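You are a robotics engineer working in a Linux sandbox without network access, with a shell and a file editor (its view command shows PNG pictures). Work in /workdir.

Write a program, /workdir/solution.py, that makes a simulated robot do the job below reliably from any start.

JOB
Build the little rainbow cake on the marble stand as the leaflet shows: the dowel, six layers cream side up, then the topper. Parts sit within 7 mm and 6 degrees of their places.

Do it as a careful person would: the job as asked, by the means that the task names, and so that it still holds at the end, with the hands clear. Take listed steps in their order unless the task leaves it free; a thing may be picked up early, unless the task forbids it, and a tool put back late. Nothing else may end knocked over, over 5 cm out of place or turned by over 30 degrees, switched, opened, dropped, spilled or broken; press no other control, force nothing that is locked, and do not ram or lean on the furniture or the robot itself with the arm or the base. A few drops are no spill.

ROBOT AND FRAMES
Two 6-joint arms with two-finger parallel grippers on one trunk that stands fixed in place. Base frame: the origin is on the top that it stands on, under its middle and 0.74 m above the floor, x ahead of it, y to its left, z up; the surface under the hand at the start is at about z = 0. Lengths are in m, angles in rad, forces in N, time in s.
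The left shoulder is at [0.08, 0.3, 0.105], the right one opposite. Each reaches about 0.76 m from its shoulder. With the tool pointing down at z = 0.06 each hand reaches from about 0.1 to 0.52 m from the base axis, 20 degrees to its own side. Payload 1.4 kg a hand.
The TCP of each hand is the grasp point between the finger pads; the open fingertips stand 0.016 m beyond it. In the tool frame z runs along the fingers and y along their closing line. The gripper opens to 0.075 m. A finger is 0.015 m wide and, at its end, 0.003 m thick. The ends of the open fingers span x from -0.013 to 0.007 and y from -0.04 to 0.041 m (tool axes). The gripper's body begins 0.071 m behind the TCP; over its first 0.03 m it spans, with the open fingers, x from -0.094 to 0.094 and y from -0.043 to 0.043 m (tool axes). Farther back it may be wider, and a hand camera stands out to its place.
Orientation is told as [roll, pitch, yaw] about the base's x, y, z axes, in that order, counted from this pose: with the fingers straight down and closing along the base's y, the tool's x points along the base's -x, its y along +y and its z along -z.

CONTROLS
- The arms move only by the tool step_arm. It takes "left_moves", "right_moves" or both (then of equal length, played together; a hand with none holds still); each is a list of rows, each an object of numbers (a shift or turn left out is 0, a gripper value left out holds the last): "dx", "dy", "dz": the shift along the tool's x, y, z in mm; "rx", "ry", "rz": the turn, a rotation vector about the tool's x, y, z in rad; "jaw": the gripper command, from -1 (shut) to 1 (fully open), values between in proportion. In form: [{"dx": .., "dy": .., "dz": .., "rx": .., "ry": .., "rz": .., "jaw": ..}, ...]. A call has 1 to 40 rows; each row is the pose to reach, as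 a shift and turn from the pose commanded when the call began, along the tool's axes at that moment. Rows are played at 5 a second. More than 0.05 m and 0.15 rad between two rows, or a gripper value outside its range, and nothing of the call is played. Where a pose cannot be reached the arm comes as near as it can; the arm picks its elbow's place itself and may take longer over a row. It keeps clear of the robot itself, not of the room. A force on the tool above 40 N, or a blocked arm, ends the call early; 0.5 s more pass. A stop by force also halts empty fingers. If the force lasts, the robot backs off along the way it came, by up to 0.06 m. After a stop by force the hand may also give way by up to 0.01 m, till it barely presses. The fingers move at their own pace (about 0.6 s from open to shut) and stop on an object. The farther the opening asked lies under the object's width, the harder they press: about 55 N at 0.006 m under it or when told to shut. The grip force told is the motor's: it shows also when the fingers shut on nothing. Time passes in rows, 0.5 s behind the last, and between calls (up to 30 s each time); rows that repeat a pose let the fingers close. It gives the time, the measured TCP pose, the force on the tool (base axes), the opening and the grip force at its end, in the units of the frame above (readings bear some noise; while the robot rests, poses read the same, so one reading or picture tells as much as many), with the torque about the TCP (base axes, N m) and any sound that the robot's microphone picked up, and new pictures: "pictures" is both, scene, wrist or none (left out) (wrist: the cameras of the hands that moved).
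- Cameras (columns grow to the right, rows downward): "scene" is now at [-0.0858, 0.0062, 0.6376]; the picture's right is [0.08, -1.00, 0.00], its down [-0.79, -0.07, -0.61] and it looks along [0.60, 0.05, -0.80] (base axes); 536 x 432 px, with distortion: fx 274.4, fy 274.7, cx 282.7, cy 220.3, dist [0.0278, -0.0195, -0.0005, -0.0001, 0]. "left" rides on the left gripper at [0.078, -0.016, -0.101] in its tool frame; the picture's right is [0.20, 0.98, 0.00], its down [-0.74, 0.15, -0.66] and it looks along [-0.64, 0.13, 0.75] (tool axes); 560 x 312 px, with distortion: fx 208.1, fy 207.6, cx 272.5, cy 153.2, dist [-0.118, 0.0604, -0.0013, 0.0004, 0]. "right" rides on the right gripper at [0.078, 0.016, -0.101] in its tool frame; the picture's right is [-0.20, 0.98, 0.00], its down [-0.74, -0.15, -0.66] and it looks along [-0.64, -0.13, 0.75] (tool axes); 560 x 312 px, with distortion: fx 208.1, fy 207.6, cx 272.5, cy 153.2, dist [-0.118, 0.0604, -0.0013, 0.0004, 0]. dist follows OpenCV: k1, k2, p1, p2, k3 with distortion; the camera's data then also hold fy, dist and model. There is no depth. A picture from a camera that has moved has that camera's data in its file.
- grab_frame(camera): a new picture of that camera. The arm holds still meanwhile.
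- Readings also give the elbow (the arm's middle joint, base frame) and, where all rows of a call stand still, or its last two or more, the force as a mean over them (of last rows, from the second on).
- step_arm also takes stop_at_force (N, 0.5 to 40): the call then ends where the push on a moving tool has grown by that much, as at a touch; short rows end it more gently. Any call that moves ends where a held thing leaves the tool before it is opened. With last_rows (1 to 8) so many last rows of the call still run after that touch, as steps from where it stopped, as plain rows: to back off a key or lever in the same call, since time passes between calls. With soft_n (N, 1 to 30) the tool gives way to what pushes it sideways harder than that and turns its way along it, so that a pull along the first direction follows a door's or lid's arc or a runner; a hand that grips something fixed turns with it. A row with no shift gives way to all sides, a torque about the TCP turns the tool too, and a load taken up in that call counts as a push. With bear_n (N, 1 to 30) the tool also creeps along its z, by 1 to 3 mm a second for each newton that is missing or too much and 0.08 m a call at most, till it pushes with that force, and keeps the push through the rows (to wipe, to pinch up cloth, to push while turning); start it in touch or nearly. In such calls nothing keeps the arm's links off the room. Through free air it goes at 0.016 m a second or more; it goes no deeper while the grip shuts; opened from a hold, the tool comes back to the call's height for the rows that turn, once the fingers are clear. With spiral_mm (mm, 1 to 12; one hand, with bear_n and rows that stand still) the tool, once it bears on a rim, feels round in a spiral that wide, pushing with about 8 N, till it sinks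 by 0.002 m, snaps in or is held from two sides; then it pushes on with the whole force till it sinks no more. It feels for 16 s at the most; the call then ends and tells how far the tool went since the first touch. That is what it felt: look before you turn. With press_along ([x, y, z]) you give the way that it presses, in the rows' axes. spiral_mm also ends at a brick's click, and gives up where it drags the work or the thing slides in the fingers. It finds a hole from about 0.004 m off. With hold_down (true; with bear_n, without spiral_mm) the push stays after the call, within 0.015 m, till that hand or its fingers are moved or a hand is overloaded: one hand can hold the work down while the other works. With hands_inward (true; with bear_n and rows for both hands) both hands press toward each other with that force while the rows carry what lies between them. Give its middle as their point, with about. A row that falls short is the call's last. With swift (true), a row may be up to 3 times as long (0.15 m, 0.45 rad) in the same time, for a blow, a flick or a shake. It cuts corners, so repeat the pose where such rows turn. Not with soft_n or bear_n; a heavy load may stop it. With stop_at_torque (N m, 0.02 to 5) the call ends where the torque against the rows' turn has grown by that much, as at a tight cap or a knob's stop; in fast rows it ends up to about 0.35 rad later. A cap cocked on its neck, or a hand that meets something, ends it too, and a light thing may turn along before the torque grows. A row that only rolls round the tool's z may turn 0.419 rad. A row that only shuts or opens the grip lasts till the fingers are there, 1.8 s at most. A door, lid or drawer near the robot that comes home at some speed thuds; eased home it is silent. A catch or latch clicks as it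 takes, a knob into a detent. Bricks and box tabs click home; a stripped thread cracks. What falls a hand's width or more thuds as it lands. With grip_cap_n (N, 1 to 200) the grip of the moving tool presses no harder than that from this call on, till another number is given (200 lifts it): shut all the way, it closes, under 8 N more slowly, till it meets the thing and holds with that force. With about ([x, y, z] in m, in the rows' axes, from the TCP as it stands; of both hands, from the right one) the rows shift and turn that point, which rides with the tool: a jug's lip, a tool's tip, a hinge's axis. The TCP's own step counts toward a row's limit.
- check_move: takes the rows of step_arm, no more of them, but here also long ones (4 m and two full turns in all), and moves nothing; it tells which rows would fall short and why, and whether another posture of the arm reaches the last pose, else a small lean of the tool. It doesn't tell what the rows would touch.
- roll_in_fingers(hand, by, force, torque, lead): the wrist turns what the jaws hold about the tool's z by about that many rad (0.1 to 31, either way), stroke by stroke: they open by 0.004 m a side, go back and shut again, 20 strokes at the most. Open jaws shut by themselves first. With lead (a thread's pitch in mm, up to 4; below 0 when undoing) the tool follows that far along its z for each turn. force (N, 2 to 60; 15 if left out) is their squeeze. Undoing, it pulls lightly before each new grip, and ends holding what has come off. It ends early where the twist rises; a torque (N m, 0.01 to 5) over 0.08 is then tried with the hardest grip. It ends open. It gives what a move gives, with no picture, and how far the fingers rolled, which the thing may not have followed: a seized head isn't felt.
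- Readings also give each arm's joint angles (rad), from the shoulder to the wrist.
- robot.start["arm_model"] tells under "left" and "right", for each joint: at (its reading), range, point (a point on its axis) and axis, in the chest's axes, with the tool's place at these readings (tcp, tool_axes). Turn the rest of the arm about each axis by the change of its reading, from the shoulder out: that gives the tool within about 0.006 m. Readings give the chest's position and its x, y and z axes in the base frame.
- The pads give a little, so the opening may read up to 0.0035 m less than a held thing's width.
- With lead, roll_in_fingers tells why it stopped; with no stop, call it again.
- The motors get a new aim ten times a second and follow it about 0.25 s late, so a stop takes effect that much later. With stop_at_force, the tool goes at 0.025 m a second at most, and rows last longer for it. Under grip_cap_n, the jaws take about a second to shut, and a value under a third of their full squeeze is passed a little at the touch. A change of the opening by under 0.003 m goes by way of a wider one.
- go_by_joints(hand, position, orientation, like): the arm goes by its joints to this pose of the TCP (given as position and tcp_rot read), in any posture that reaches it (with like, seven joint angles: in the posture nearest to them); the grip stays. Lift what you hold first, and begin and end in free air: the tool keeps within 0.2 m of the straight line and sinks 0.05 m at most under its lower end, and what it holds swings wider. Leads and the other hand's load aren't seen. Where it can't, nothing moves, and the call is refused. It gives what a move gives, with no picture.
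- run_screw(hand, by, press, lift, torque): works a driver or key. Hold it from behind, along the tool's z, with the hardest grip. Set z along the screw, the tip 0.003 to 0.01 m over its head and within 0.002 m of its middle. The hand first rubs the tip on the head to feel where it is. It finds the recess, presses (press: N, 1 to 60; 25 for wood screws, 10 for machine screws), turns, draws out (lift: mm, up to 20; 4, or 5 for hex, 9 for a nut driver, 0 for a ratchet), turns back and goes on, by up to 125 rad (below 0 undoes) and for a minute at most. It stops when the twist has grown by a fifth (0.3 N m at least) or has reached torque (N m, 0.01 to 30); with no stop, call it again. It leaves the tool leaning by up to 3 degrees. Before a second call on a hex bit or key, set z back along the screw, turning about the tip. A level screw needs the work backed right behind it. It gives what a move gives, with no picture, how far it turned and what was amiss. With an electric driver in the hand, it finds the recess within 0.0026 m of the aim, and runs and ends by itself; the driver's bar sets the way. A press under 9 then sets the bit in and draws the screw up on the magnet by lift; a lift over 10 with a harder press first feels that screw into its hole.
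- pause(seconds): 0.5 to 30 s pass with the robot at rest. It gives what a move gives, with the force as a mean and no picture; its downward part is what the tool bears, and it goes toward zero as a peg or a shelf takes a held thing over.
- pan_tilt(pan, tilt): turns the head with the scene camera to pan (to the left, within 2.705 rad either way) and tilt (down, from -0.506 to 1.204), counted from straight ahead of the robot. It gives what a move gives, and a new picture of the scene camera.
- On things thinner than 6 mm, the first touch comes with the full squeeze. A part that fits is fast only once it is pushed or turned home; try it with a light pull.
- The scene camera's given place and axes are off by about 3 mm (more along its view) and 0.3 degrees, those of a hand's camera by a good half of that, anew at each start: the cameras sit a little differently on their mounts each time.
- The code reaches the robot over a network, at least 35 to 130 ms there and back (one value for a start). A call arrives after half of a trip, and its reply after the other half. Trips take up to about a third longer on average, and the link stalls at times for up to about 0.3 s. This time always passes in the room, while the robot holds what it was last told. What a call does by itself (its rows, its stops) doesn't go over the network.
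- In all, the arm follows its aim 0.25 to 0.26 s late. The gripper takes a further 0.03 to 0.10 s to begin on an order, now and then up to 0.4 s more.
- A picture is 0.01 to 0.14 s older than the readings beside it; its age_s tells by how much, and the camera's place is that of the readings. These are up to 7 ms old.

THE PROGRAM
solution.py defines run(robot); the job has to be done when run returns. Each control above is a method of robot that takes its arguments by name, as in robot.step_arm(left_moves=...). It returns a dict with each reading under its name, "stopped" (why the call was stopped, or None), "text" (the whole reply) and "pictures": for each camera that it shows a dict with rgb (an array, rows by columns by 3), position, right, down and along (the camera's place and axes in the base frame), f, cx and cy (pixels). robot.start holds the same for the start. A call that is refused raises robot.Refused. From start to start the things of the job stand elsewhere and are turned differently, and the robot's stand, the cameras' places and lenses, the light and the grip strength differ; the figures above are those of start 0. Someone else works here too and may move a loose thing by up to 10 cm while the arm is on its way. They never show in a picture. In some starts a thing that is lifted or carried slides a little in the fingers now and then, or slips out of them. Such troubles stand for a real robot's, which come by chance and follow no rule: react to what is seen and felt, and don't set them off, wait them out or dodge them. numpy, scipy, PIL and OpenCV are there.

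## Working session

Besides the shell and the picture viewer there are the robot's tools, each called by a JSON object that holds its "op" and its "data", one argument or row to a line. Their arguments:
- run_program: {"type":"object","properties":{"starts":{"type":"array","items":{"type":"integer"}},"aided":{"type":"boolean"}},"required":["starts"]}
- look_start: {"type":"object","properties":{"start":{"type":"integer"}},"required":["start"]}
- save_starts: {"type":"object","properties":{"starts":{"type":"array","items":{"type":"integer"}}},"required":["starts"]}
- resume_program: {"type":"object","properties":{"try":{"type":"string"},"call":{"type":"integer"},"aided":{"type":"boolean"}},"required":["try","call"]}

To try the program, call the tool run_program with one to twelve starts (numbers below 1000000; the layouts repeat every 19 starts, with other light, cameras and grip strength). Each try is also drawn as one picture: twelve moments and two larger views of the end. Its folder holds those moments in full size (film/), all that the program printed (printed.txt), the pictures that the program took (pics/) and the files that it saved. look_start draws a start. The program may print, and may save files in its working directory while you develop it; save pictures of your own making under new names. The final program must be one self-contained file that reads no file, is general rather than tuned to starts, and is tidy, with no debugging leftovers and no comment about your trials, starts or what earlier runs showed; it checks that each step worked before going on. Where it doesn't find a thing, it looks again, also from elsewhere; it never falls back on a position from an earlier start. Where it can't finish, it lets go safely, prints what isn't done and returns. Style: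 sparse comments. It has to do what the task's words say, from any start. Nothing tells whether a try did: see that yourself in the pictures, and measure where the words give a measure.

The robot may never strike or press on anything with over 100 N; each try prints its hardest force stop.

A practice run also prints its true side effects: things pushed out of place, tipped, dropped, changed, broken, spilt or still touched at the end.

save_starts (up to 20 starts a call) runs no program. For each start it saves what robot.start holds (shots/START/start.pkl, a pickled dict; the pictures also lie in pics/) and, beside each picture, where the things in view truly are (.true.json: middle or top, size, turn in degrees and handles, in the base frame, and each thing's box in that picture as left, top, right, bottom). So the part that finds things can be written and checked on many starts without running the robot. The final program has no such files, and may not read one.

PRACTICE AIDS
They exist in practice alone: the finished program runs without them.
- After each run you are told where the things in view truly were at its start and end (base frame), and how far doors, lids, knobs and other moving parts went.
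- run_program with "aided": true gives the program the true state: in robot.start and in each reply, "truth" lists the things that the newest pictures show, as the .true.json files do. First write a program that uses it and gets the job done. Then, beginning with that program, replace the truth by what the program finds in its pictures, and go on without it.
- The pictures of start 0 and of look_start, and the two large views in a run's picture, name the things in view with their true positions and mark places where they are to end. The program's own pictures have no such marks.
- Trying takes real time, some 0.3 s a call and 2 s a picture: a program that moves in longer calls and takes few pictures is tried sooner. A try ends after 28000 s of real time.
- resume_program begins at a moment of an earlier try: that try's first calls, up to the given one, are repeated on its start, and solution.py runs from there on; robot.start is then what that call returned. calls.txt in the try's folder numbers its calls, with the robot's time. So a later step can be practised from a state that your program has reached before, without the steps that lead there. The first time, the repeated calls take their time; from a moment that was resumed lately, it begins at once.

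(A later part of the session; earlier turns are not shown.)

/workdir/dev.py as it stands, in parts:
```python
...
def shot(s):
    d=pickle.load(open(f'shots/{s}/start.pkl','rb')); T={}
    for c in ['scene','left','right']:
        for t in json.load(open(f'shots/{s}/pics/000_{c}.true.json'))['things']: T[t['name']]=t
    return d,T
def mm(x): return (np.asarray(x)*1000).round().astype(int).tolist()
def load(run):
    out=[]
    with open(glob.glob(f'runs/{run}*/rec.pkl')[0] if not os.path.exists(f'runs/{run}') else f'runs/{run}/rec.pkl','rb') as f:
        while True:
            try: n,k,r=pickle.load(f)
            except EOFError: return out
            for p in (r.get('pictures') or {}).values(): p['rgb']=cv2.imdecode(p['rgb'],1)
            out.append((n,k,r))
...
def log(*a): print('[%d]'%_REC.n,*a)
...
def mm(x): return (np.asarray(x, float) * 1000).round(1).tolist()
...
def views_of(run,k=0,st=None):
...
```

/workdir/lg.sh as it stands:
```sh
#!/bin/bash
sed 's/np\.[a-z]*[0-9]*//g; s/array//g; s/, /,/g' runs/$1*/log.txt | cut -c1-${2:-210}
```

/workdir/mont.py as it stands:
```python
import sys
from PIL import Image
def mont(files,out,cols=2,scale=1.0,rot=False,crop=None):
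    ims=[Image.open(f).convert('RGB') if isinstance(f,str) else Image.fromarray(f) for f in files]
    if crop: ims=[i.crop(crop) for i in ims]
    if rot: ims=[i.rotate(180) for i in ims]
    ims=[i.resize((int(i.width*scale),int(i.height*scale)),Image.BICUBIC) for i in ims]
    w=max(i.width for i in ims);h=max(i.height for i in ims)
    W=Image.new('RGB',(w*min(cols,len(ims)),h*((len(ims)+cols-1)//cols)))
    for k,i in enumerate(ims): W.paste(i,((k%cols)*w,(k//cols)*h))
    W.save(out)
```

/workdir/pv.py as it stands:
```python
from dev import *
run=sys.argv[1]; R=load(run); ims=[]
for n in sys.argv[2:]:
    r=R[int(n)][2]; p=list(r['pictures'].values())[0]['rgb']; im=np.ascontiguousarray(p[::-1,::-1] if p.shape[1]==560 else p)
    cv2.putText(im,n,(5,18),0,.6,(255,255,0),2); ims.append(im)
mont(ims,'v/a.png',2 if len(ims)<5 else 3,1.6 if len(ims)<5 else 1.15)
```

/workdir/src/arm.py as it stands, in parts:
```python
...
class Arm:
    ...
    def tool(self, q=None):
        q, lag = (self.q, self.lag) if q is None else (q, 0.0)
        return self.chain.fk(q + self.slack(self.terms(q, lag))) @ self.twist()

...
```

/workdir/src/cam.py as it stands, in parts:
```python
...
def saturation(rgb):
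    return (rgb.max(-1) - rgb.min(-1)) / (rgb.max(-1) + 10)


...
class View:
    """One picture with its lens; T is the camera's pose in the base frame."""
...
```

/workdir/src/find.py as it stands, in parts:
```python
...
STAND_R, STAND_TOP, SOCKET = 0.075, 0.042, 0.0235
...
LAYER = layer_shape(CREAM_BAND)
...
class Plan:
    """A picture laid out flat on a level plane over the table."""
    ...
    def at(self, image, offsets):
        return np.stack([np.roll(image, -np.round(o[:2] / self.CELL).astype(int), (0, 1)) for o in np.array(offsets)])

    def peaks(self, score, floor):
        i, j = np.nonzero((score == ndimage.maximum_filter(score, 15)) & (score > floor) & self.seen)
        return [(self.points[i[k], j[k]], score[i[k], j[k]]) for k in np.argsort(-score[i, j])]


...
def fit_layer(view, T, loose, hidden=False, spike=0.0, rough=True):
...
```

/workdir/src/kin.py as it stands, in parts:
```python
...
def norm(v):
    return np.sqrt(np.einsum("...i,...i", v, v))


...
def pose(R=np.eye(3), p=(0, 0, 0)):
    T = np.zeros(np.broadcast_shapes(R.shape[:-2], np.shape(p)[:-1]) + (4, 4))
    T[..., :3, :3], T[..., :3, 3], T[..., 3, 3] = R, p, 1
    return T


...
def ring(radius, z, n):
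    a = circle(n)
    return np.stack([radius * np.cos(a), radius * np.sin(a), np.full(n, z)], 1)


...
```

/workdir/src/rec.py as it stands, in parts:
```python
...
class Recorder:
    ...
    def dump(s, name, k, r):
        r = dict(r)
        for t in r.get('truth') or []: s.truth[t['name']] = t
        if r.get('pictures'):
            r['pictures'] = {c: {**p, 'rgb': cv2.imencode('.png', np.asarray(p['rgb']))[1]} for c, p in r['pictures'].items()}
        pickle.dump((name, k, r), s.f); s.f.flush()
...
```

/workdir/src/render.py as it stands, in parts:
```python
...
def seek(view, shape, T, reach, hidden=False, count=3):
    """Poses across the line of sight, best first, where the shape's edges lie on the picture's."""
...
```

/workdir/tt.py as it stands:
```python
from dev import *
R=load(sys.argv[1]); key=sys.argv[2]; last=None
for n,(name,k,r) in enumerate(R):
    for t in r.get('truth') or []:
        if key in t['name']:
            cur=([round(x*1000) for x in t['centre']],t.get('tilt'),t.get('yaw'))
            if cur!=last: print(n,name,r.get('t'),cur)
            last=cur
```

```bash
cd /workdir; ./lg.sh 017_start21 200 | grep -v "new place\|held\|lowered\|resid" | tail -n +5 | cut -c1-170 | head -150
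```

```text
[12 18s] choose dowel right 0.01 lean 0.58 width 10.0 q [0.3833 0.2094 1.7876 0.5145 1.6223 0.0923]
[14 28s] spot ([446.3,-158.3,14.0],[-1.4,7.9,1000.0],(0.76)) was [457.5,-155.0,14.0] ('TRUE',[451,-150,74],0,-90.0)
[14 28s] choose dowel right -0.69 lean 0.58 width 10.0 q [0.3902 0.1707 1.8313 0.5157 1.6284 0.0954]
[16 36s] at grasp [447.5,-152.4,15.4] [-0.3,2.0,1000.0] 1.23 off [-0.9,-0.3,0.9] lag [-0.7,-3.6,-3.6,2.8,1.2,-1.6]
[17 37s] opening 8.7
[18 39s] seat cost 0.0 layover inf
[18 39s] viewpoint left 738 [-0.6,0.24,0.36,0.5,0.05] room 38.3 cos -0.5
[22 44s] offset [7.2,-4.6,47.6] miss [6.2,-5.7] axis [2.0,-19.9] mouth [339.8,19.0,44.7] ('TRUE',[348,14,148],1,-57.0) 
[25 50s] offset [1.2,-1.0,7.6] miss [0.6,-1.7] axis [-9.9,2.1] mouth [339.2,18.9,45.4] ('TRUE',[341,19,109],1,-58.0) 
[28 55s] offset [1.8,0.6,8.4] miss [1.1,-0.3] axis [-0.0,-3.4] mouth [340.1,18.5,45.8] ('TRUE',[343,21,111],1,-58.0) 
[29 58s] sunk to 11.8 lag [0.4,19.8,-7.8,7.7,3.1,0.0]
[30 58s]    in line left (-1.1,-33.6,-11.9,(0.3))
[31 58s]    in line right (-0.9,-1.3,-11.8,(0.23))
[35 64s] confirm left [0.0,-1.6,-0.3] ('TRUE',[341,20,78],0,-58.0)
[35 64s] CHECKPOINT
[35 64s] choose purple left 1.2 lean 0.47 width 56.0 q [ 0.1374 -0.5016  2.6091  0.6155  1.8341  0.5766]
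[37 68s] spot ([256.0,300.9,9.6],[-8.4,-14.0,999.9],(0.86)) was [260.5,297.6,8.2] ('TRUE',[256,298,17],0,61.0)
[37 68s] choose purple left 0.49 lean 0.47 width 56.0 q [ 0.0955 -0.5498  2.6299  0.6092  1.7599  0.3882]
[39 76s] at grasp [254.7,298.8,9.1] [-15.3,-19.0,999.7] 0.8 off [0.8,1.3,-0.5] lag [-4.7,-6.2,-2.8,0.5,-0.8,-2.5]
[40 78s] opening 53.6
[41 80s] seat cost 0.54 layover inf
[41 80s] viewpoint right 154 [0.2,0.28,0.36,-0.5,0.05] room 39.9 cos -0.13
[45 86s] offset [0.0,6.2,34.0] miss [4.3,1.8] axis [-19.7,5.4] mouth [340.4,16.9,138.9] ('TRUE',[341,26,182],1,-1.0) ('TRUE',[341,20,78],0,-58.0)
[48 92s] offset [0.9,0.6,9.5] miss [1.7,-0.2] axis [-1.1,0.6] mouth [339.2,18.4,140.3] ('TRUE',[341,21,158],1,0.0) ('TRUE',[341,20,78],0,-58.0)
[51 97s] offset [-0.3,1.3,7.6] miss [0.3,0.7] axis [10.2,-10.3] mouth [338.9,18.7,140.5] ('TRUE',[340,22,156],1,0.0) ('TRUE',[341,20,78],0,-58.0)
[52 100s] sunk to 11.4 lag [-2.5,17.2,-1.4,-2.8,-2.6,0.8]
[53 100s]    in line left (-0.0,4.6,-7.4,(0.74))
[54 100s]    in line right (0.8,43.3,-10.7,(0.91))
[58 108s] confirm right [-6.1,-6.3,2.5] ('TRUE',[340,21,50],0,0.0)
[58 108s] CHECKPOINT
[58 108s] choose blue right 0.05 lean 0.58 width 56.0 q [0.5421 0.8829 0.9517 0.8393 1.5859 0.2267]
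[60 113s] spot ([510.5,-18.7,3.4],[188.1,-7.1,982.1],(0.88)) was [520.2,-19.9,5.1] ('TRUE',[516,-16,13],12,122.0)
[60 113s] choose blue right -0.66 lean 0.58 width 56.0 q [0.5572 0.862  0.9925 0.836  1.604  0.2553]
[62 121s] at grasp [511.0,-18.0,5.8] [152.6,-26.4,987.9] 0.82 off [0.7,-0.2,-1.7] lag [0.9,-4.8,-1.4,2.8,3.8,-0.4]
[63 122s] opening 53.3
[64 125s] seat cost 0.0 layover inf
[64 125s] viewpoint left 199 [-0.6,0.24,0.36,0.5,0.05] room 37.5 cos -0.52
[68 130s] offset [1.9,-7.5,33.1] miss [5.2,-3.6] axis [26.1,17.9] mouth [340.8,23.8,135.0] ('TRUE',[343,16,180],2,154.0) ('TRUE',[341,21,78],2,-60.0)
[71 136s] offset [-0.6,-0.8,10.7] miss [0.1,0.0] axis [8.9,9.2] mouth [339.6,24.4,136.4] ('TRUE',[340,22,156],1,153.0) ('TRUE',[341,21,78],2,-60.0)
[72 139s] sunk to 13.7 lag [-0.0,17.7,-4.0,-2.1,2.5,-0.1]
[73 139s]    in line left (-1.4,-53.5,-16.7,(0.85))
[74 139s]    in line right (0.8,-4.7,-12.4,(0.86))
[78 148s] confirm left [1.5,2.1,1.3] ('TRUE',[341,22,66],0,153.0)
[78 148s] CHECKPOINT
[78 148s] choose green left 0.4 lean 0.47 width 56.0 q [ 0.9985 -0.3312  2.525   0.4664  1.5758  0.0069]
[80 151s] spot ([190.4,95.8,10.3],[-10.5,22.4,999.7],(0.89)) was [194.5,97.1,8.2] ('TRUE',[192,98,16],0,162.0)
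[80 151s] choose green left -0.3 lean 0.47 width 56.0 q [ 1.0163 -0.3453  2.5259  0.4741  1.5758  0.0036]
[82 158s] at grasp [190.0,94.7,12.0] [-14.0,53.8,998.5] 0.81 off [-3.3,-0.1,-1.6] lag [-0.8,-2.3,-5.6,-0.0,1.7,-0.1]
[84 163s] at grasp [190.4,94.9,11.8] [-15.1,43.7,998.9] 0.82 off [0.5,1.2,-0.4] lag [-2.4,-3.7,-5.1,3.8,1.9,-1.2]
[85 164s] opening 54.3
[86 166s] seat cost 0.0 layover inf
[86 166s] viewpoint right 337 [0.2,0.28,0.36,-0.5,0.05] room 40.6 cos -0.13
[91 176s] offset [-1.4,-0.8,10.7] miss [-0.5,-1.7] axis [8.8,-0.7] mouth [340.5,24.4,138.4] ('TRUE',[340,22,156],0,175.0) ('TRUE',[341,22,78],2,-57.0)
[94 182s] offset [-0.3,2.2,7.0] miss [0.2,1.7] axis [8.7,-8.1] mouth [339.5,23.4,138.6] ('TRUE',[340,26,153],0,175.0) ('TRUE',[341,22,78],2,-57.0)
[97 187s] offset [0.0,1.2,12.2] miss [1.1,0.1] axis [-12.9,6.5] mouth [339.4,24.4,138.9] ('TRUE',[340,25,157],1,175.0) ('TRUE',[341,22,78],2,-57.0)
[98 190s] sunk to 10.6 lag [0.5,20.1,-1.8,-3.2,-1.8,-2.7]
[99 190s]    in line left (-1.3,7.9,-10.9,(0.76))
[100 190s]    in line right (0.8,43.9,-12.3,(0.92))
[104 198s] confirm right [-3.4,-4.7,3.5] ('TRUE',[340,23,82],0,175.0)
[104 198s] CHECKPOINT
[104 198s] choose yellow right 0.46 lean 0.68 width 56.0 q [ 0.1221  0.9212  0.9551  0.8549  0.9708 -0.9945]
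[106 201s] spot ([582.7,-161.6,-0.1],[-4.0,-16.9,999.8],(0.85)) was [593.5,-167.3,0.1] ('TRUE',[587,-161,8],0,108.0)
[106 201s] choose yellow right -0.37 lean 0.58 width 56.0 q [ 0.1735  0.8754  1.0131  0.8313  1.1091 -0.8609]
[108 209s] at grasp [580.7,-159.0,-1.4] [-20.3,-26.1,999.5] 0.78 off [2.8,3.6,4.1] lag [-3.1,-3.1,8.0,-3.2,1.7,-1.5]
[110 214s] at grasp [581.3,-161.9,-0.8] [-16.2,-28.4,999.5] 0.79 off [3.6,-0.2,3.2] lag [1.0,1.5,8.4,-8.8,2.4,-2.0]
[112 220s] at grasp [581.1,-159.6,-0.9] [-17.7,-27.4,999.5] 0.79 off [0.3,1.5,2.7] lag [-1.4,-2.7,10.6,-9.8,-0.5,-1.5]
[113 221s] opening 53.2
[114 223s] seat cost 0.0 layover inf
[114 223s] viewpoint left 409 [-0.6,0.24,0.36,0.5,0.05] room 39.9 cos -0.52
[119 234s] offset [-0.6,-1.3,11.8] miss [0.3,-0.3] axis [12.6,13.2] mouth [339.0,22.7,138.6] ('TRUE',[340,22,156],0,95.0) ('TRUE',[341,22,78],2,-60.0)
[120 237s] sunk to 14.4 lag [-0.8,16.2,-9.8,2.3,2.7,0.4]
[121 237s]    in line left (-1.7,-66.2,-18.5,(0.83))
[122 237s]    in line right (0.1,-2.4,-13.6,(0.77))
[126 243s] confirm left [1.2,2.4,1.6] ('TRUE',[342,23,98],0,95.0)
[126 243s] CHECKPOINT
[126 243s] choose orange right 0.09 lean 0.58 width 56.0 q [ 1.1926 -0.0469  2.3317  0.226   1.6193  0.0811]
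[128 246s] spot ([194.2,6.4,9.2],[-13.7,-15.9,999.8],(0.88)) was [196.1,3.7,8.0] ('TRUE',[195,6,16],0,170.0)
[128 246s] choose orange right -0.61 lean 0.58 width 56.0 q [ 1.1822 -0.0481  2.3304  0.2195  1.5596 -0.0113]
[130 253s] at grasp [191.5,5.8,10.4] [-7.2,-31.6,999.5] 0.79 off [0.2,1.7,-2.5] lag [2.7,-3.4,-1.7,2.6,3.4,0.5]
[131 255s] opening 53.9
[132 257s] seat cost 0.0 layover inf
[132 257s] viewpoint left 513 [-0.6,0.24,0.36,0.5,0.05] room 37.8 cos -0.52
[136 265s] offset [0.1,0.8,13.9] miss [1.2,2.0] axis [-17.8,1.4] mouth [340.9,22.4,138.6] ('TRUE',[342,24,159],2,153.0) ('TRUE',[341,22,78],2,-59.0)
[139 271s] offset [0.8,-1.9,6.4] miss [1.2,-1.4] axis [-10.1,4.9] mouth [339.5,22.8,139.9] ('TRUE',[342,21,152],1,153.0) ('TRUE',[341,22,78],2,-59.0)
[142 276s] offset [-1.4,-0.5,9.4] miss [-0.8,0.3] axis [-0.7,14.6] mouth [340.0,22.8,138.8] ('TRUE',[340,23,155],1,153.0) ('TRUE',[341,22,78],2,-59.0)
[143 279s] sunk to 15.7 lag [1.1,12.9,-6.8,-0.1,1.4,0.1]
[144 279s]    in line left (-0.3,-42.5,-19.8,(0.8))
[145 279s]    in line right (0.2,-11.0,-14.1,(0.79))
[149 285s] confirm left [0.8,0.6,-0.1] ('TRUE',[342,24,115],0,153.0)
[149 285s] CHECKPOINT
[149 285s] choose red left 0.14 lean 0.47 width 56.0 q [ 0.4056 -0.0499  2.2987  0.4044  1.6011  0.0549]
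[151 288s] spot ([339.0,183.4,8.7],[-17.4,6.8,999.8],(0.87)) was [346.9,181.2,8.3] ('TRUE',[342,183,17],0,-134.0)
[151 288s] choose red left -0.55 lean 0.47 width 56.0 q [ 0.4154 -0.0814  2.3254  0.4119  1.6189  0.091 ]
[153 295s] at grasp [340.4,182.0,9.7] [-31.9,18.1,999.3] 0.84 off [-1.3,-0.4,0.1] lag [-1.5,-3.3,-0.8,-2.5,-2.4,-1.5]
[154 297s] opening 55.1
[155 299s] seat cost 0.0 layover inf
[155 299s] viewpoint right 605 [0.2,0.24,0.24,-0.5,0.3] room 39.7 cos -0.13
[160 309s] offset [-2.0,0.1,12.4] miss [-0.9,-1.0] axis [-6.3,7.8] mouth [340.6,23.4,139.1] ('TRUE',[340,24,159],0,-161.0) ('TRUE',[342,22,78],2,-59.0)
[163 314s] offset [-1.5,-0.5,8.6] miss [-0.8,-1.2] axis [5.3,0.4] mouth [340.4,24.0,139.0] ('TRUE',[341,24,155],1,-161.0) ('TRUE',[342,22,78],2,-59.0)
[166 320s] offset [-1.3,0.8,6.9] miss [-0.8,0.2] axis [3.5,0.2] mouth [341.0,24.0,139.2] ('TRUE',[341,25,153],1,-161.0) ('TRUE',[342,22,78],2,-59.0)
[167 323s] sunk to 11.1 lag [-0.2,18.4,-8.5,2.3,2.4,-1.4]
[168 323s]    in line left (-0.1,-0.2,-9.8,(0.74))
[169 323s]    in line right (-0.1,29.8,-13.2,(0.82))
[173 328s] confirm right [1.9,2.8,0.9] ('TRUE',[343,24,130],0,-161.0)
[173 328s] CHECKPOINT
[173 328s] choose topper right 0.28 lean 0.58 width 5.6 q [ 0.346   0.0432  2.0636  0.4429  1.3287 -0.3871]
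[175 331s]    guesses [(243,[0.0,0.0,1000.0]),(243,[0.0,-0.0,1000.0]),(188,[0.0,0.0,1000.0])]
[175 331s] spot ([387.5,-148.6,7.4],[-18.5,-24.0,999.5],(0.81)) was [396.2,-155.8,8.0] ('TRUE',[391,-150,39],0,-131.0)
[175 331s] choose topper right -0.4 lean 0.58 width 5.6 q [ 0.364   0.029   2.0792  0.4535  1.3019 -0.4354]
[177 340s]    pin -4.4 0.01 -5.0 5.0
[177 340s] at grasp [405.1,-135.8,-9.3] [-75.0,85.9,993.5] 0.57 off [-9.5,-1.5,25.4] lag [-2.7,-5.2,-2.7,2.3,-2.5,-2.8]
[179 346s]    pin -3.5 -0.06 0.5 10.5
[179 346s] at grasp [425.8,-115.7,-19.5] [-58.4,66.3,996.1] 0.61 off [-16.1,-3.2,27.4] lag [-0.3,3.8,1.4,-7.1,2.8,-2.0]
[181 352s]    pin -1.8 -0.03 -4.5 0.5
[181 352s] at grasp [444.7,-105.7,-29.6] [-63.5,65.8,995.8] 0.73 off [-10.9,-8.4,20.6] lag [-0.8,2.3,-1.9,-6.7,2.5,-0.1]
[182 354s] opening 3.3
[183 356s] seat cost 0.19 layover inf
[183 356s] viewpoint left 353 [-0.2,0.22,0.3,0.5,0.18] room 40.5 cos -0.35
[186 360s]    pin -4.6 0.0 -5.0 5.0
[187 360s] TROUBLE topper the left hand does not see it in the fingers
[187 360s] CHECKPOINT
[190 369s] stock ([347.5,10.0,4.0],(0.49)) (([0.53  ,0.2575,0.002 ]),(1.7854463)) (([0.295,0.535,0.042]),(0.23186135))
[190 369s] seat cost inf layover 2.9
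[190 369s] lay down at [260.0,-40.0,8.0] [0.0,-0.0,1000.0]
[195 384s] choose topper left 1.0 lean 0.47 width 5.6 q [ 0.9528  0.4171  1.6009  0.9832  1.1225 -1.3181]
[198 394s]    guesses [(46,[-414.5,-718.0,-559.2]),(45,[-214.6,-800.8,-559.2]),(45,[0.0,-829.0,-559.2])]
[198 394s] spot None was [259.8,-42.2,-8.3] ('TRUE',[211,-115,31],44,-118.0)
[198 394s] TROUBLE topper it is not where it was
[198 394s] CHECKPOINT
[200 403s] stock ([345.0,7.5,4.0],(0.5)) (([0.5275,0.2575,0.002 ]),(1.8288097)) (([0.295,0.535,0.042]),(0.24285272))
[200 403s] topper guess [194.9,-104.7,8.7] 299
[200 403s] search topper ([195.1,-104.7,8.3],[532.1,-446.5,719.3]) ('TRUE',[210,-116,31],44,-118.0)
[200 403s] choose topper left 1.37 lean 0.99 width 5.6 q [ 0.9628  0.746   1.2186  0.9911  0.7767 -0.3831]
[202 413s]    guesses [(17,[-586.2,-586.2,-559.2]),(16,[-414.5,-718.0,-559.2]),(15,[-214.6,-800.8,-559.2])]
[202 413s] spot None was [195.1,-104.7,8.3] ('TRUE',[210,-116,31],44,-118.0)
[202 413s] TROUBLE topper it is not where it was
[202 413s] CHECKPOINT
[202 413s] Traceback (most recent call last):
  File "solution.py",line 1855,in add
    self.pick(part,planner)
    ~~~~~~~~~^^^^^^^^^^^^^^^
  File "solution.py",line 1657,in pick
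    self.inspect(arm,part)
    ~~~~~~~~~~~~^^^^^^^^^^^
  File "solution.py",line 1636,in inspect
    raise Trouble("it is not where it was")
sol.Trouble: it is not where it was

During handling of the above exception,another exception occurred:
```

View /workdir/runs/017_start21/film.png

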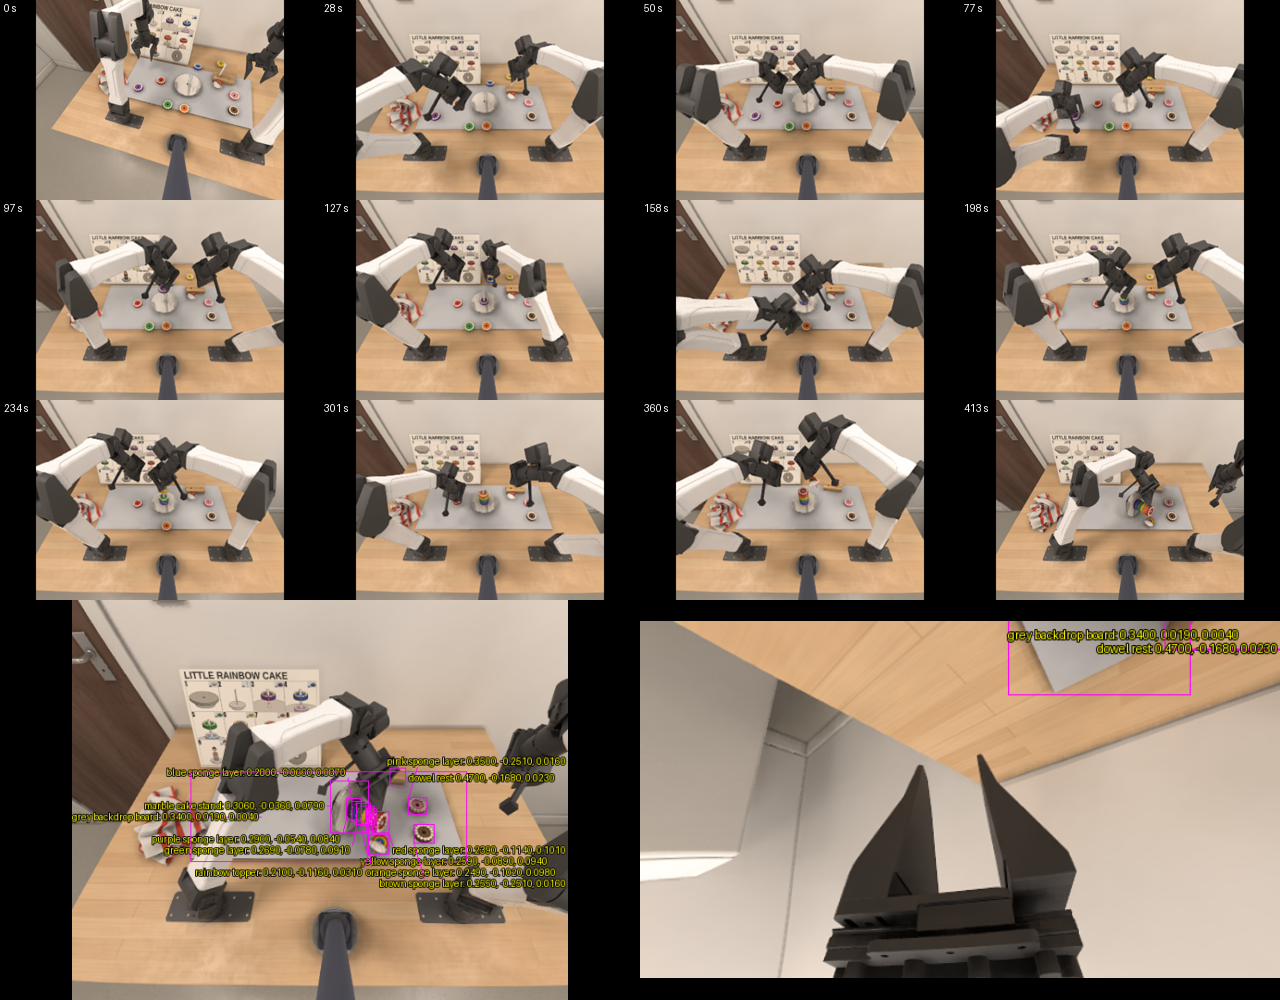

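```bash
cd /workdir && tail -n1 runs/017_start21/log.txt runs/017_start23/log.txt; python3 tt.py 017_start21 topper | head; python3 pv.py 017_start21 175 177 179 181 186 187; ./lg.sh 017_start23 200 | grep -v "new place\|lowered\|resid" | sed -n '/choose blue/,/Traceback/p' | cut -c1-180
```

```text
==> runs/017_start21/log.txt <==
[202 413s] real 1557 cpu 58

==> runs/017_start23/log.txt <==
[104 205s] real 735 cpu 33
0 start 0.0 ([391, -150, 39], 0, -131.0)
176 step_arm 340.1 ([399, -135, 31], 44, -144.0)
178 step_arm 346.2 ([399, -135, 31], 44, -145.0)
180 step_arm 352.2 ([399, -134, 31], 44, -148.0)
182 step_arm 353.7 ([403, -138, 31], 43, -138.0)
183 step_arm 355.7 ([405, -138, 58], 43, -138.0)
185 step_arm 360.3 ([310, -28, 232], 43, -125.0)
186 grab_frame None ([310, -29, 232], 43, -125.0)
189 step_arm 368.0 ([263, -383, 183], 48, 149.0)
190 pan_tilt 369.1 ([263, -383, 183], 48, 148.0)
[64 120s] choose blue right 0.24 lean 0.47 width 56.0 q [ 1.0739 -0.1727  2.417   0.4245  1.5759  0.0134]
[67 127s] spot ([198.3,-47.6,11.2],[7.2,-28.8,999.6],(0.91)) was [195.6,-53.4,8.2] ('TRUE',[196,-53,16],0,61.0)
[67 127s] choose blue right -0.49 lean 0.47 width 56.0 q [ 1.0746 -0.1574  2.3927  0.4236  1.5754  0.0105]
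[69 134s] at grasp [198.6,-49.4,9.4] [9.9,-34.7,999.3] 0.86 off [0.2,1.1,-0.6] lag [3.8,-5.5,-2.3,3.0,1.8,5.5]
[70 136s] opening 55.1
[71 138s] seat cost 0.0 layover inf
[71 138s] viewpoint left 216 [-0.2,0.28,0.36,0.5,0.05] room 40.9 cos -0.03
[74 143s]    right held [365.2,-32.6,176.7] [-74.6,-39.2,996.4] 0.81 mouth [365.2,-30.5,141.3] [-28.0,-3.5,999.6] 0.88
[75 143s]    left held [362.7,-35.4,170.9] [-12.4,-3.3,999.9] 0.91 mouth [360.7,-28.2,137.8] [-13.9,23.1,999.6] 0.9
[75 143s] offset [-0.8,-2.7,35.0] miss [4.0,1.5] axis [-13.0,-3.5] mouth [366.0,-29.9,140.3] ('TRUE',[358,-34,180],1,44.0) ('TRUE',[360,-32,78],1,-65.0)
[77 148s]    right held [364.7,-31.2,149.9] [-66.2,-38.2,997.1] 0.79 mouth [363.2,-30.9,142.3] [-20.1,-9.8,999.8] 0.91
[78 148s]    left held [363.1,-34.1,144.7] [-8.3,21.7,999.7] 0.92 mouth [361.1,-28.7,138.2] [-3.5,6.4,1000.0] 0.89
[78 148s] offset [-0.3,-1.6,8.1] miss [0.4,-0.9] axis [1.4,4.1] mouth [365.0,-29.7,140.9] ('TRUE',[359,-33,153],1,44.0) ('TRUE',[360,-32,78],1,-65.0)
[79 152s] sunk to 11.2 lag [1.5,20.4,-9.0,1.7,-0.6,2.8]
[80 152s]    in line left (-0.8,-75.2,-14.0,(0.79))
[81 152s]    in line right (1.9,-12.5,-11.2,(0.79))
[85 160s] confirm left [-0.6,1.8,1.5] ('TRUE',[360,-32,66],0,44.0)
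[85 160s] CHECKPOINT
[85 160s] choose green left 0.29 lean 0.47 width 56.0 q [ 0.7805 -0.2216  2.456   0.4481  1.5247 -0.0495]
[87 162s] spot ([248.4,107.7,10.9],[-5.1,20.9,999.8],(0.9)) was [245.6,110.4,8.5] ('TRUE',[245,106,17],0,-14.0)
[87 162s] choose green left -0.44 lean 0.47 width 56.0 q [ 0.7786 -0.2037  2.432   0.4593  1.5212 -0.0564]
[89 169s] at grasp [246.0,108.6,11.8] [-6.4,36.9,999.3] 0.81 off [1.5,-1.2,-2.8] lag [-0.0,0.3,-6.5,3.9,0.9,-0.1]
[90 171s] opening 54.7
[91 173s] seat cost 0.0 layover inf
[91 173s] viewpoint right 347 [0.0,0.28,0.36,-0.25,0.18] room 44.5 cos 0.16
[95 183s]    left held [366.4,-32.5,148.6] [-33.8,45.6,998.4] 0.82 mouth [363.6,-29.3,140.1] [-2.5,21.8,999.8] 0.85
[96 183s] TROUBLE green the right hand does not see it in the fingers
[96 183s] CHECKPOINT
[100 193s] stock ([340.0,-40.0,4.0],(0.41)) (([0.53  ,0.1975,0.002 ]),(1.5849077)) (([0.4   ,0.5425,0.042 ]),(0.1896208))
[100 193s] seat cost 0.0 layover inf
[100 193s] TROUBLE green the other hand has nowhere to watch from
[100 193s] CHECKPOINT
[101 196s] stock ([340.0,-40.0,4.0],(0.41)) (([0.53  ,0.1975,0.002 ]),(1.5788317)) (([0.215,0.335,0.042]),(0.18910474))
[101 196s] seat cost 0.19 layover inf
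[101 196s] viewpoint right 88 [0.2,0.28,0.36,-0.5,0.18] room 57.8 cos 0.39
[104 205s] TROUBLE green the left hand does not see its place
[104 205s] CHECKPOINT
[104 205s] Traceback (most recent call last):
```

View /workdir/v/a.png

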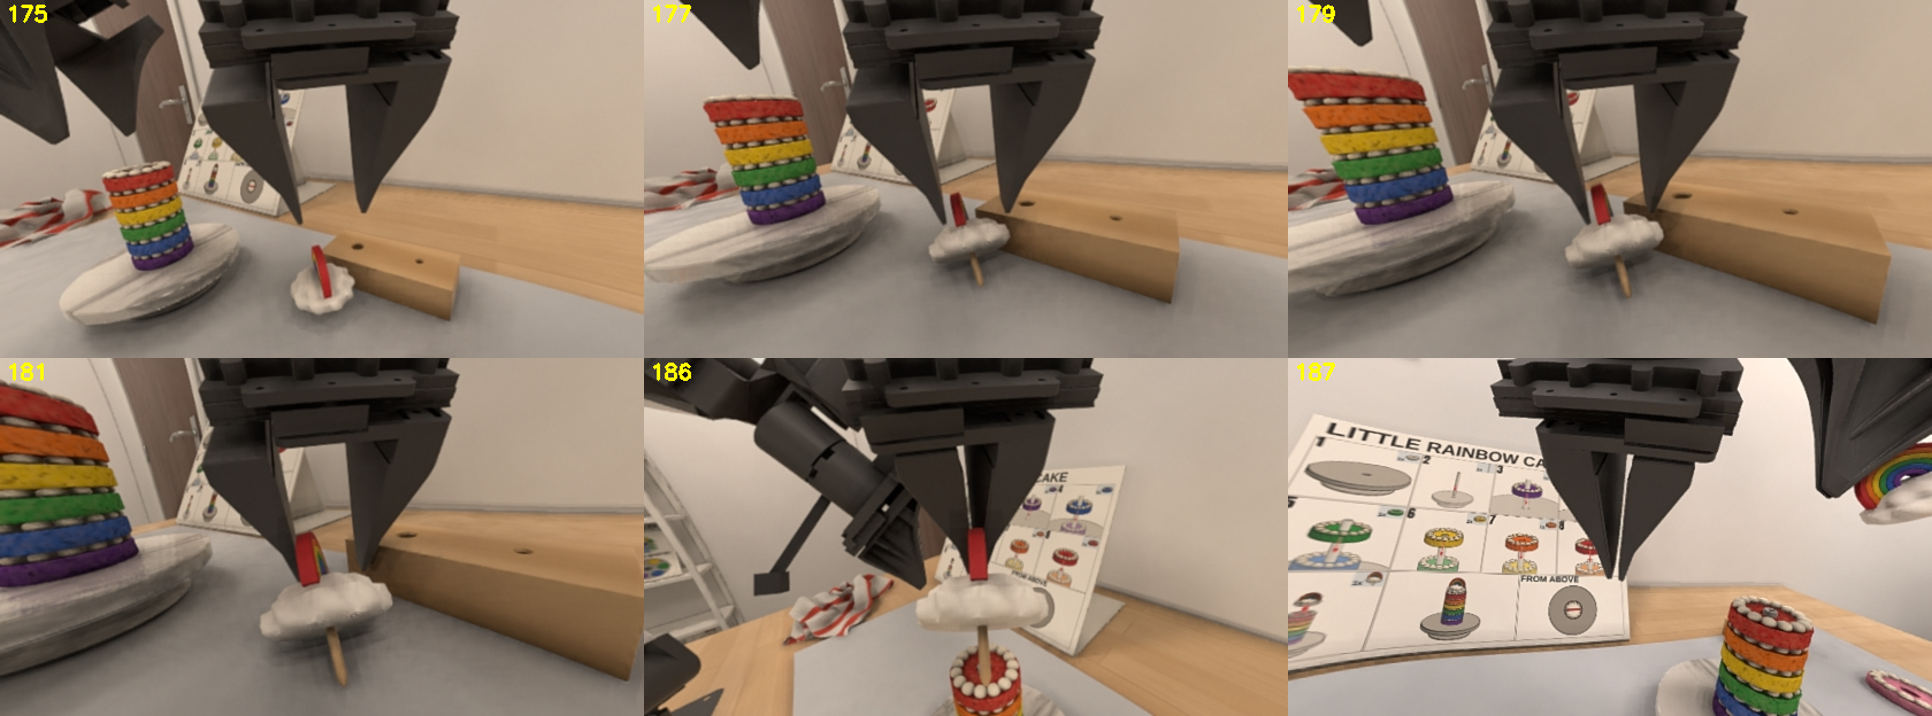

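```bash
cd /workdir && python3 pv.py 017_start23 95 96 100 && cat > t33.py <<'E'
from dev import *
b,V=views_of('017_start23',3)
R=load('017_start23')
v=V[96]; print(b.placed,b.mouths, b.hold is not None)
T=b.busy.tool()@b.hold; print(T[:3,3])
T=pose(p=np.array([366.4,-32.5,148.6])/1000)
for g in seek(v,LAYER,T,0.034):
    for rough in (False,True):
        f=fit_layer(v,g.T,(0.01,0.1),False,0,rough)
        tint=np.log(np.maximum(f.colours[0],4)/np.maximum(f.colours[1],4)) if 0 in f.colours and 1 in f.colours else None
        print(mm(g.p),round(g.match,2),mm(f.p),mm(f.axis),round(f.match,2),f.name,f.colours, tint is not None and tint-tint.mean())
E
python3 t33.py
```

```text
3 {<dev.Arm object at 0x7f3109d00980>: array([ 0.3636, -0.0293,  0.1401]), <dev.Arm object at 0x7f310a2c25d0>: array([ 0.365 , -0.0313,  0.1381])} True
[0.2189 0.3386 0.1788]
[367.1, -35.5, 144.4] 0.16 [354.1, -44.3, 154.0] [-36.7, -141.2, 989.3] 0.83 green {np.int64(0): array([57.5893, 82.4337, 45.1994]), np.int64(1): array([145.0242, 136.7442, 124.3663])} [-0.1096  0.3078 -0.1982]
[367.1, -35.5, 144.4] 0.16 [353.2, -45.2, 154.9] [-43.5, -144.9, 988.5] 0.81 green {np.int64(0): array([59.5333, 84.2583, 46.9711]), np.int64(1): array([143.0545, 134.553 , 122.5138])} [-0.1089  0.2997 -0.1909]
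[338.1, -20.4, 118.6] 0.16 [353.1, -10.3, 108.5] [-53.3, 216.7, 974.8] 0.64 None {np.int64(0): array([136.9707, 115.4538, 103.5734]), np.int64(1): array([144.0928, 137.465 , 128.7905]), np.int64(2): array([110.921 ,  99.8085,  86.71  ])} [ 0.097  -0.0268 -0.0702]
[338.1, -20.4, 118.6] 0.16 [384.8, 10.6, 93.6] [-50.1, -194.4, 979.6] 0.58 None {np.int64(0): array([141.6773, 125.3376, 116.2358]), np.int64(1): array([120.4834, 112.6673,  98.9308]), np.int64(2): array([162.6401, 154.7381, 144.8691])} [ 0.0188 -0.0367  0.0179]
[352.9, -26.7, 132.1] 0.14 [367.0, -15.3, 125.7] [70.1, 1.5, 997.5] 0.62 None {np.int64(0): array([127.4667, 129.4949, 113.3206]), np.int64(1): array([84.8572, 89.986 , 72.1383]), np.int64(2): array([32.2717, 74.0815, 27.0909])} [-0.0006 -0.0435  0.0441]
[352.9, -26.7, 132.1] 0.14 [359.2, -23.9, 128.0] [202.0, -35.4, 978.8] 0.67 None {np.int64(0): array([135.1376, 134.2334, 119.9944]), np.int64(1): array([70.5758, 84.3246, 61.0766]), np.int64(2): array([23.9097, 66.266 , 22.1016])} [ 0.053  -0.1317  0.0787]
```

View /workdir/v/a.png

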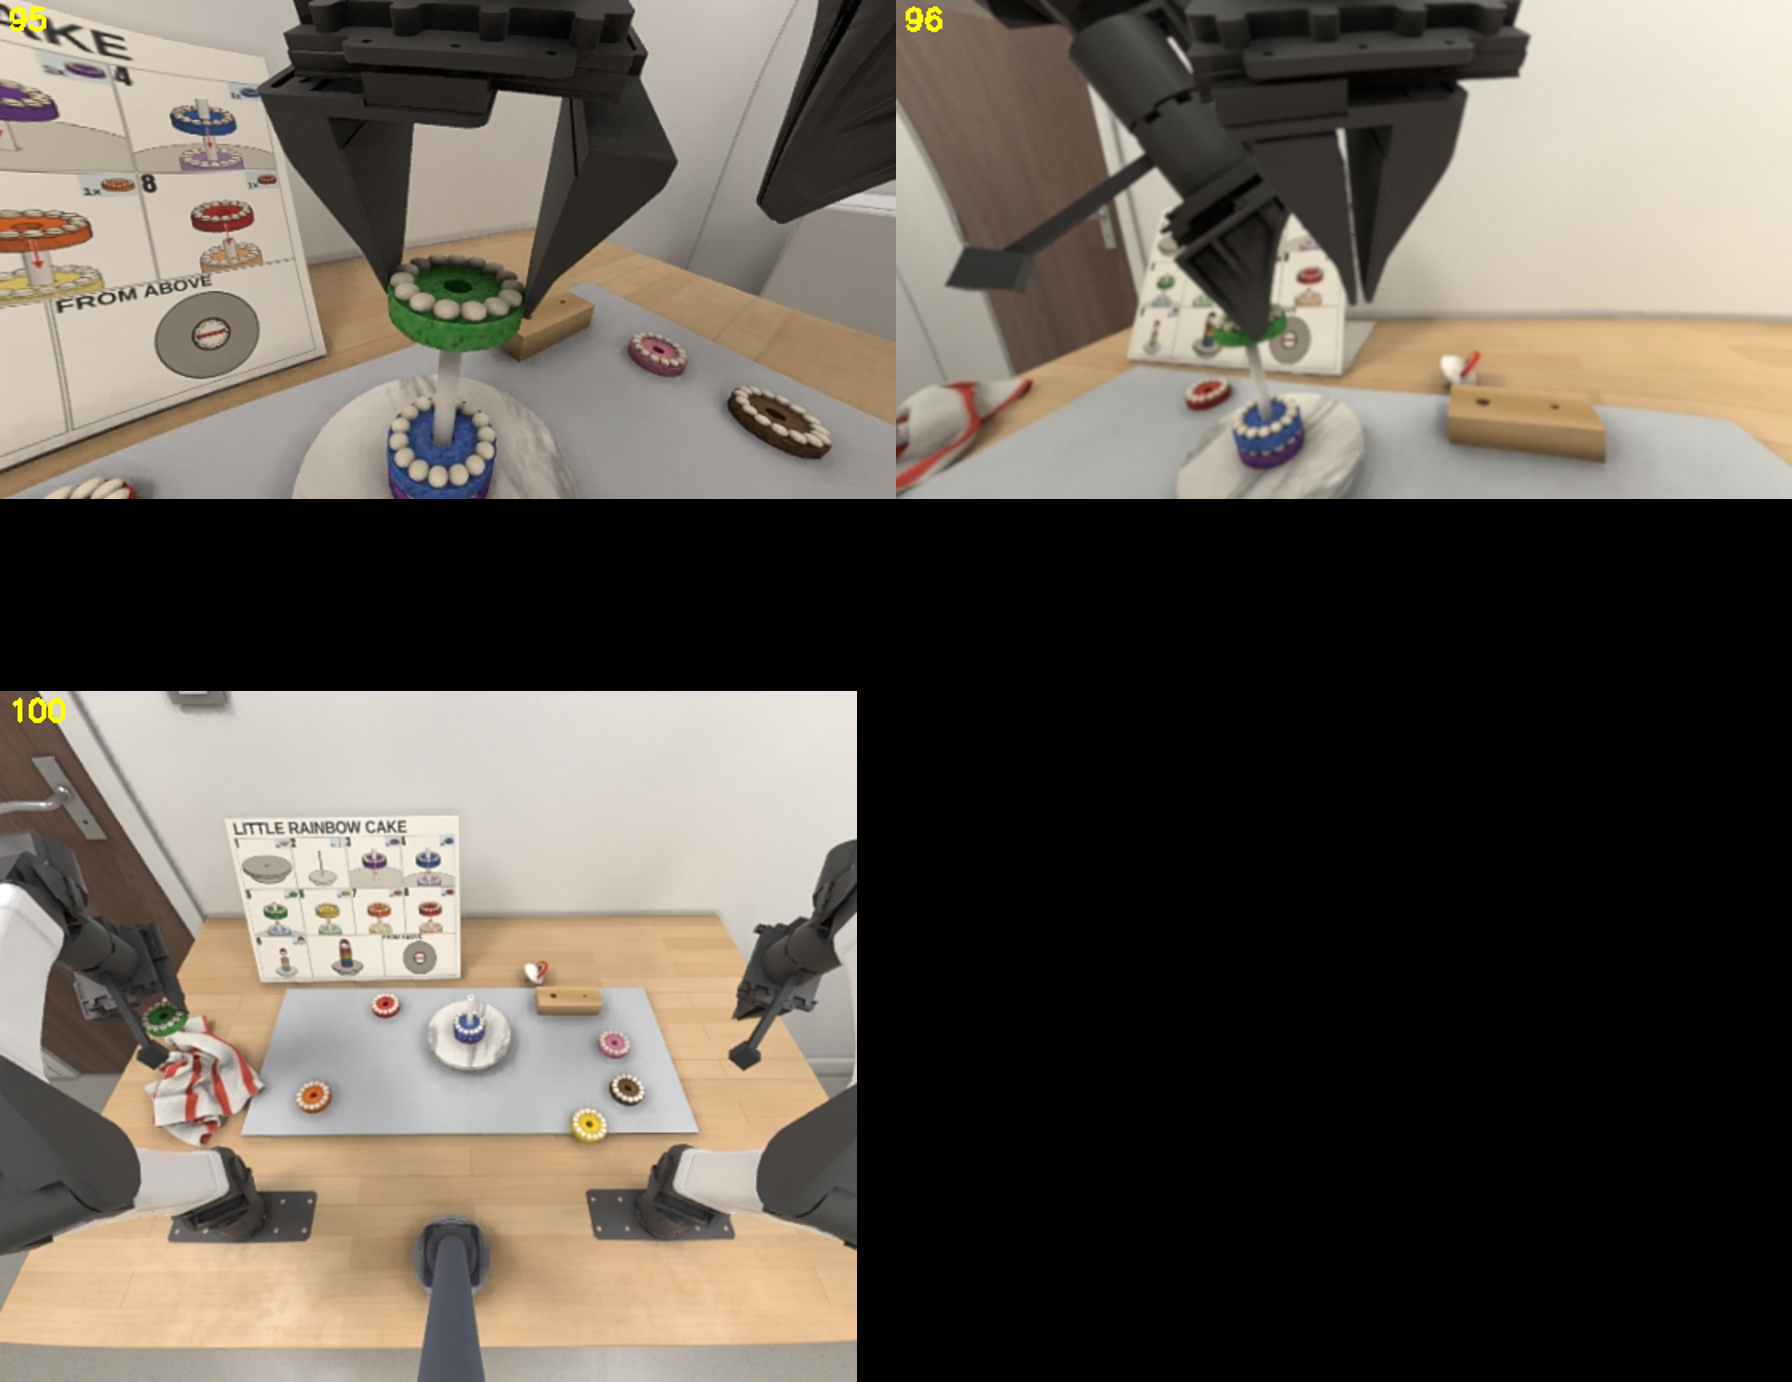

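```bash
cd /workdir && cat >> dev.py <<'E'
def scenes(runs=None):
    """(label, picture, truth by name) of all overlook pictures in runs."""
    import os
    cache=pickle.load(open('scenes.pkl','rb')) if os.path.exists('scenes.pkl') else {}
    for d in sorted(glob.glob('runs/*/rec.pkl')):
        run=d.split('/')[1]
        if run in cache: continue
        T={}; cache[run]=[]
        try: R=load(run)
        except Exception: continue
        for n,(name,k,r) in enumerate(R):
            for t in r.get('truth') or []: T[t['name']]=t
            if name=='pan_tilt': cache[run].append((f'{run}:{n}',r['pictures']['scene'],dict(T)))
        pickle.dump(cache,open('scenes.pkl','wb'))
    return [x for run,v in cache.items() for x in v if runs is None or any(r in run for r in runs)]
E
cat > t34.py <<'E'
from dev import *
items=[(f's{s}',shot(s)[0]['pictures']['scene'],shot(s)[1]) for s in range(19)]+scenes()
for lab,p,T in items:
    if 'marble cake stand' not in T: continue
    v=View(p); plan=Plan(v,STAND_TOP); c=np.array(T['marble cake stand']['centre'])
    grey = np.log(plan.rgb.mean(-1) + 10); warm = np.log((plan.rgb[..., 0] + 10) / (plan.rgb[..., 2] + 10))
    inner, outer = ring(STAND_R - 0.004, 0, 36), ring(STAND_R + 0.004, 0, 36)
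    edge = plan.at(grey, inner) - plan.at(grey, outer) + np.abs(plan.at(warm, inner) - plan.at(warm, outer))
    pale=(saturation(plan.rgb)<0.25)&(plan.rgb.min(-1)>90)&plan.seen
    out=[]
    for score in (np.clip(edge,-.1,.25).mean(0), np.where(plan.at(pale,inner),np.clip(edge/.12,-1,1)*plan.at(plan.seen,outer),-1*plan.at(plan.seen,inner)).mean(0)):
        P=plan.peaks(score,0)
        tr=[(round(float(s),2),round(1000*norm((q-c)[:2]))) for q,s in P if norm((q-c)[:2])<.02][:1]; fa=[round(float(s),2) for q,s in P if norm((q-c)[:2])>=.02][:1]
        out.append((tr,fa))
    print(lab,*out)
E
python3 t34.py | paste - - | cut -c1-200
```

```text
s0 ([(0.23, 4)], [0.15]) ([(0.98, 6)], [0.54])	s1 ([(0.22, 4)], [0.15]) ([(0.99, 7)], [0.46])
s2 ([(0.22, 3)], [0.12]) ([(0.98, 4)], [0.48])	s3 ([(0.23, 7)], [0.14]) ([(0.98, 5)], [0.46])
s4 ([(0.22, 4)], [0.14]) ([(1.0, 4)], [0.57])	s5 ([(0.22, 8)], [0.13]) ([(0.99, 8)], [0.56])
s6 ([(0.2, 11)], [0.15]) ([(0.94, 11)], [0.54])	s7 ([(0.21, 1)], [0.17]) ([(0.99, 3)], [0.55])
s8 ([(0.23, 5)], [0.13]) ([(0.98, 3)], [0.46])	s9 ([(0.21, 6)], [0.15]) ([(0.95, 4)], [0.63])
s10 ([(0.23, 5)], [0.14]) ([(0.97, 7)], [0.44])	s11 ([(0.21, 3)], [0.14]) ([(0.9, 5)], [0.46])
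s12 ([(0.25, 8)], [0.13]) ([(1.0, 7)], [0.47])	s13 ([(0.22, 1)], [0.14]) ([(0.99, 4)], [0.48])
s14 ([(0.21, 8)], [0.13]) ([(0.96, 11)], [0.48])	s15 ([(0.21, 7)], [0.14]) ([(0.93, 4)], [0.58])
s16 ([(0.21, 7)], [0.13]) ([(0.99, 7)], [0.46])	s17 ([(0.2, 5)], [0.13]) ([(0.93, 2)], [0.52])
s18 ([(0.21, 5)], [0.13]) ([(0.91, 3)], [0.52])	008_start11:9 ([(0.2, 3)], [0.13]) ([(0.89, 5)], [0.56])
008_start16:9 ([(0.2, 7)], [0.17]) ([(0.98, 5)], [0.5])	008_start2:9 ([(0.2, 4)], [0.16]) ([(0.97, 4)], [0.53])
009_start4:3 ([(0.21, 4)], [0.16]) ([(0.97, 4)], [0.56])	009_start8:3 ([(0.23, 5)], [0.15]) ([(0.97, 3)], [0.53])
010_start4:3 ([(0.21, 4)], [0.16]) ([(0.97, 4)], [0.56])	010_start8:3 ([(0.23, 5)], [0.15]) ([(0.97, 3)], [0.52])
011_start4:3 ([(0.21, 4)], [0.16]) ([(0.97, 4)], [0.55])	011_start8:3 ([(0.23, 5)], [0.15]) ([(0.97, 3)], [0.52])
012_start8:3 ([(0.23, 5)], [0.14]) ([(0.97, 3)], [0.53])	013_start8:3 ([(0.23, 5)], [0.14]) ([(0.97, 5)], [0.54])
013_start8:52 ([(0.22, 5)], [0.16]) ([(0.97, 5)], [0.55])	013_start8:77 ([(0.22, 5)], [0.16]) ([(0.97, 5)], [0.54])
016_start21:3 ([(0.21, 5)], [0.16]) ([(0.98, 4)], [0.5])	016_start21:30 ([(0.21, 5)], [0.15]) ([(0.99, 4)], [0.51])
016_start23:3 ([(0.2, 5)], [0.16]) ([(0.97, 5)], [0.55])	016_start23:79 ([(0.2, 5)], [0.15]) ([(0.96, 5)], [0.55])
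017_start21:3 ([(0.21, 5)], [0.16]) ([(0.98, 4)], [0.5])	017_start21:190 ([(0.19, 5)], [0.15]) ([(0.73, 3)], [0.51])
017_start21:200 ([(0.18, 4)], [0.17]) ([(0.77, 6)], [0.5])	017_start23:3 ([(0.2, 5)], [0.16]) ([(0.96, 5)], [0.54])
017_start23:100 ([(0.18, 5)], [0.17]) ([(0.93, 5)], [0.54])	017_start23:101 ([(0.18, 5)], [0.17]) ([(0.93, 5)], [0.54])
```

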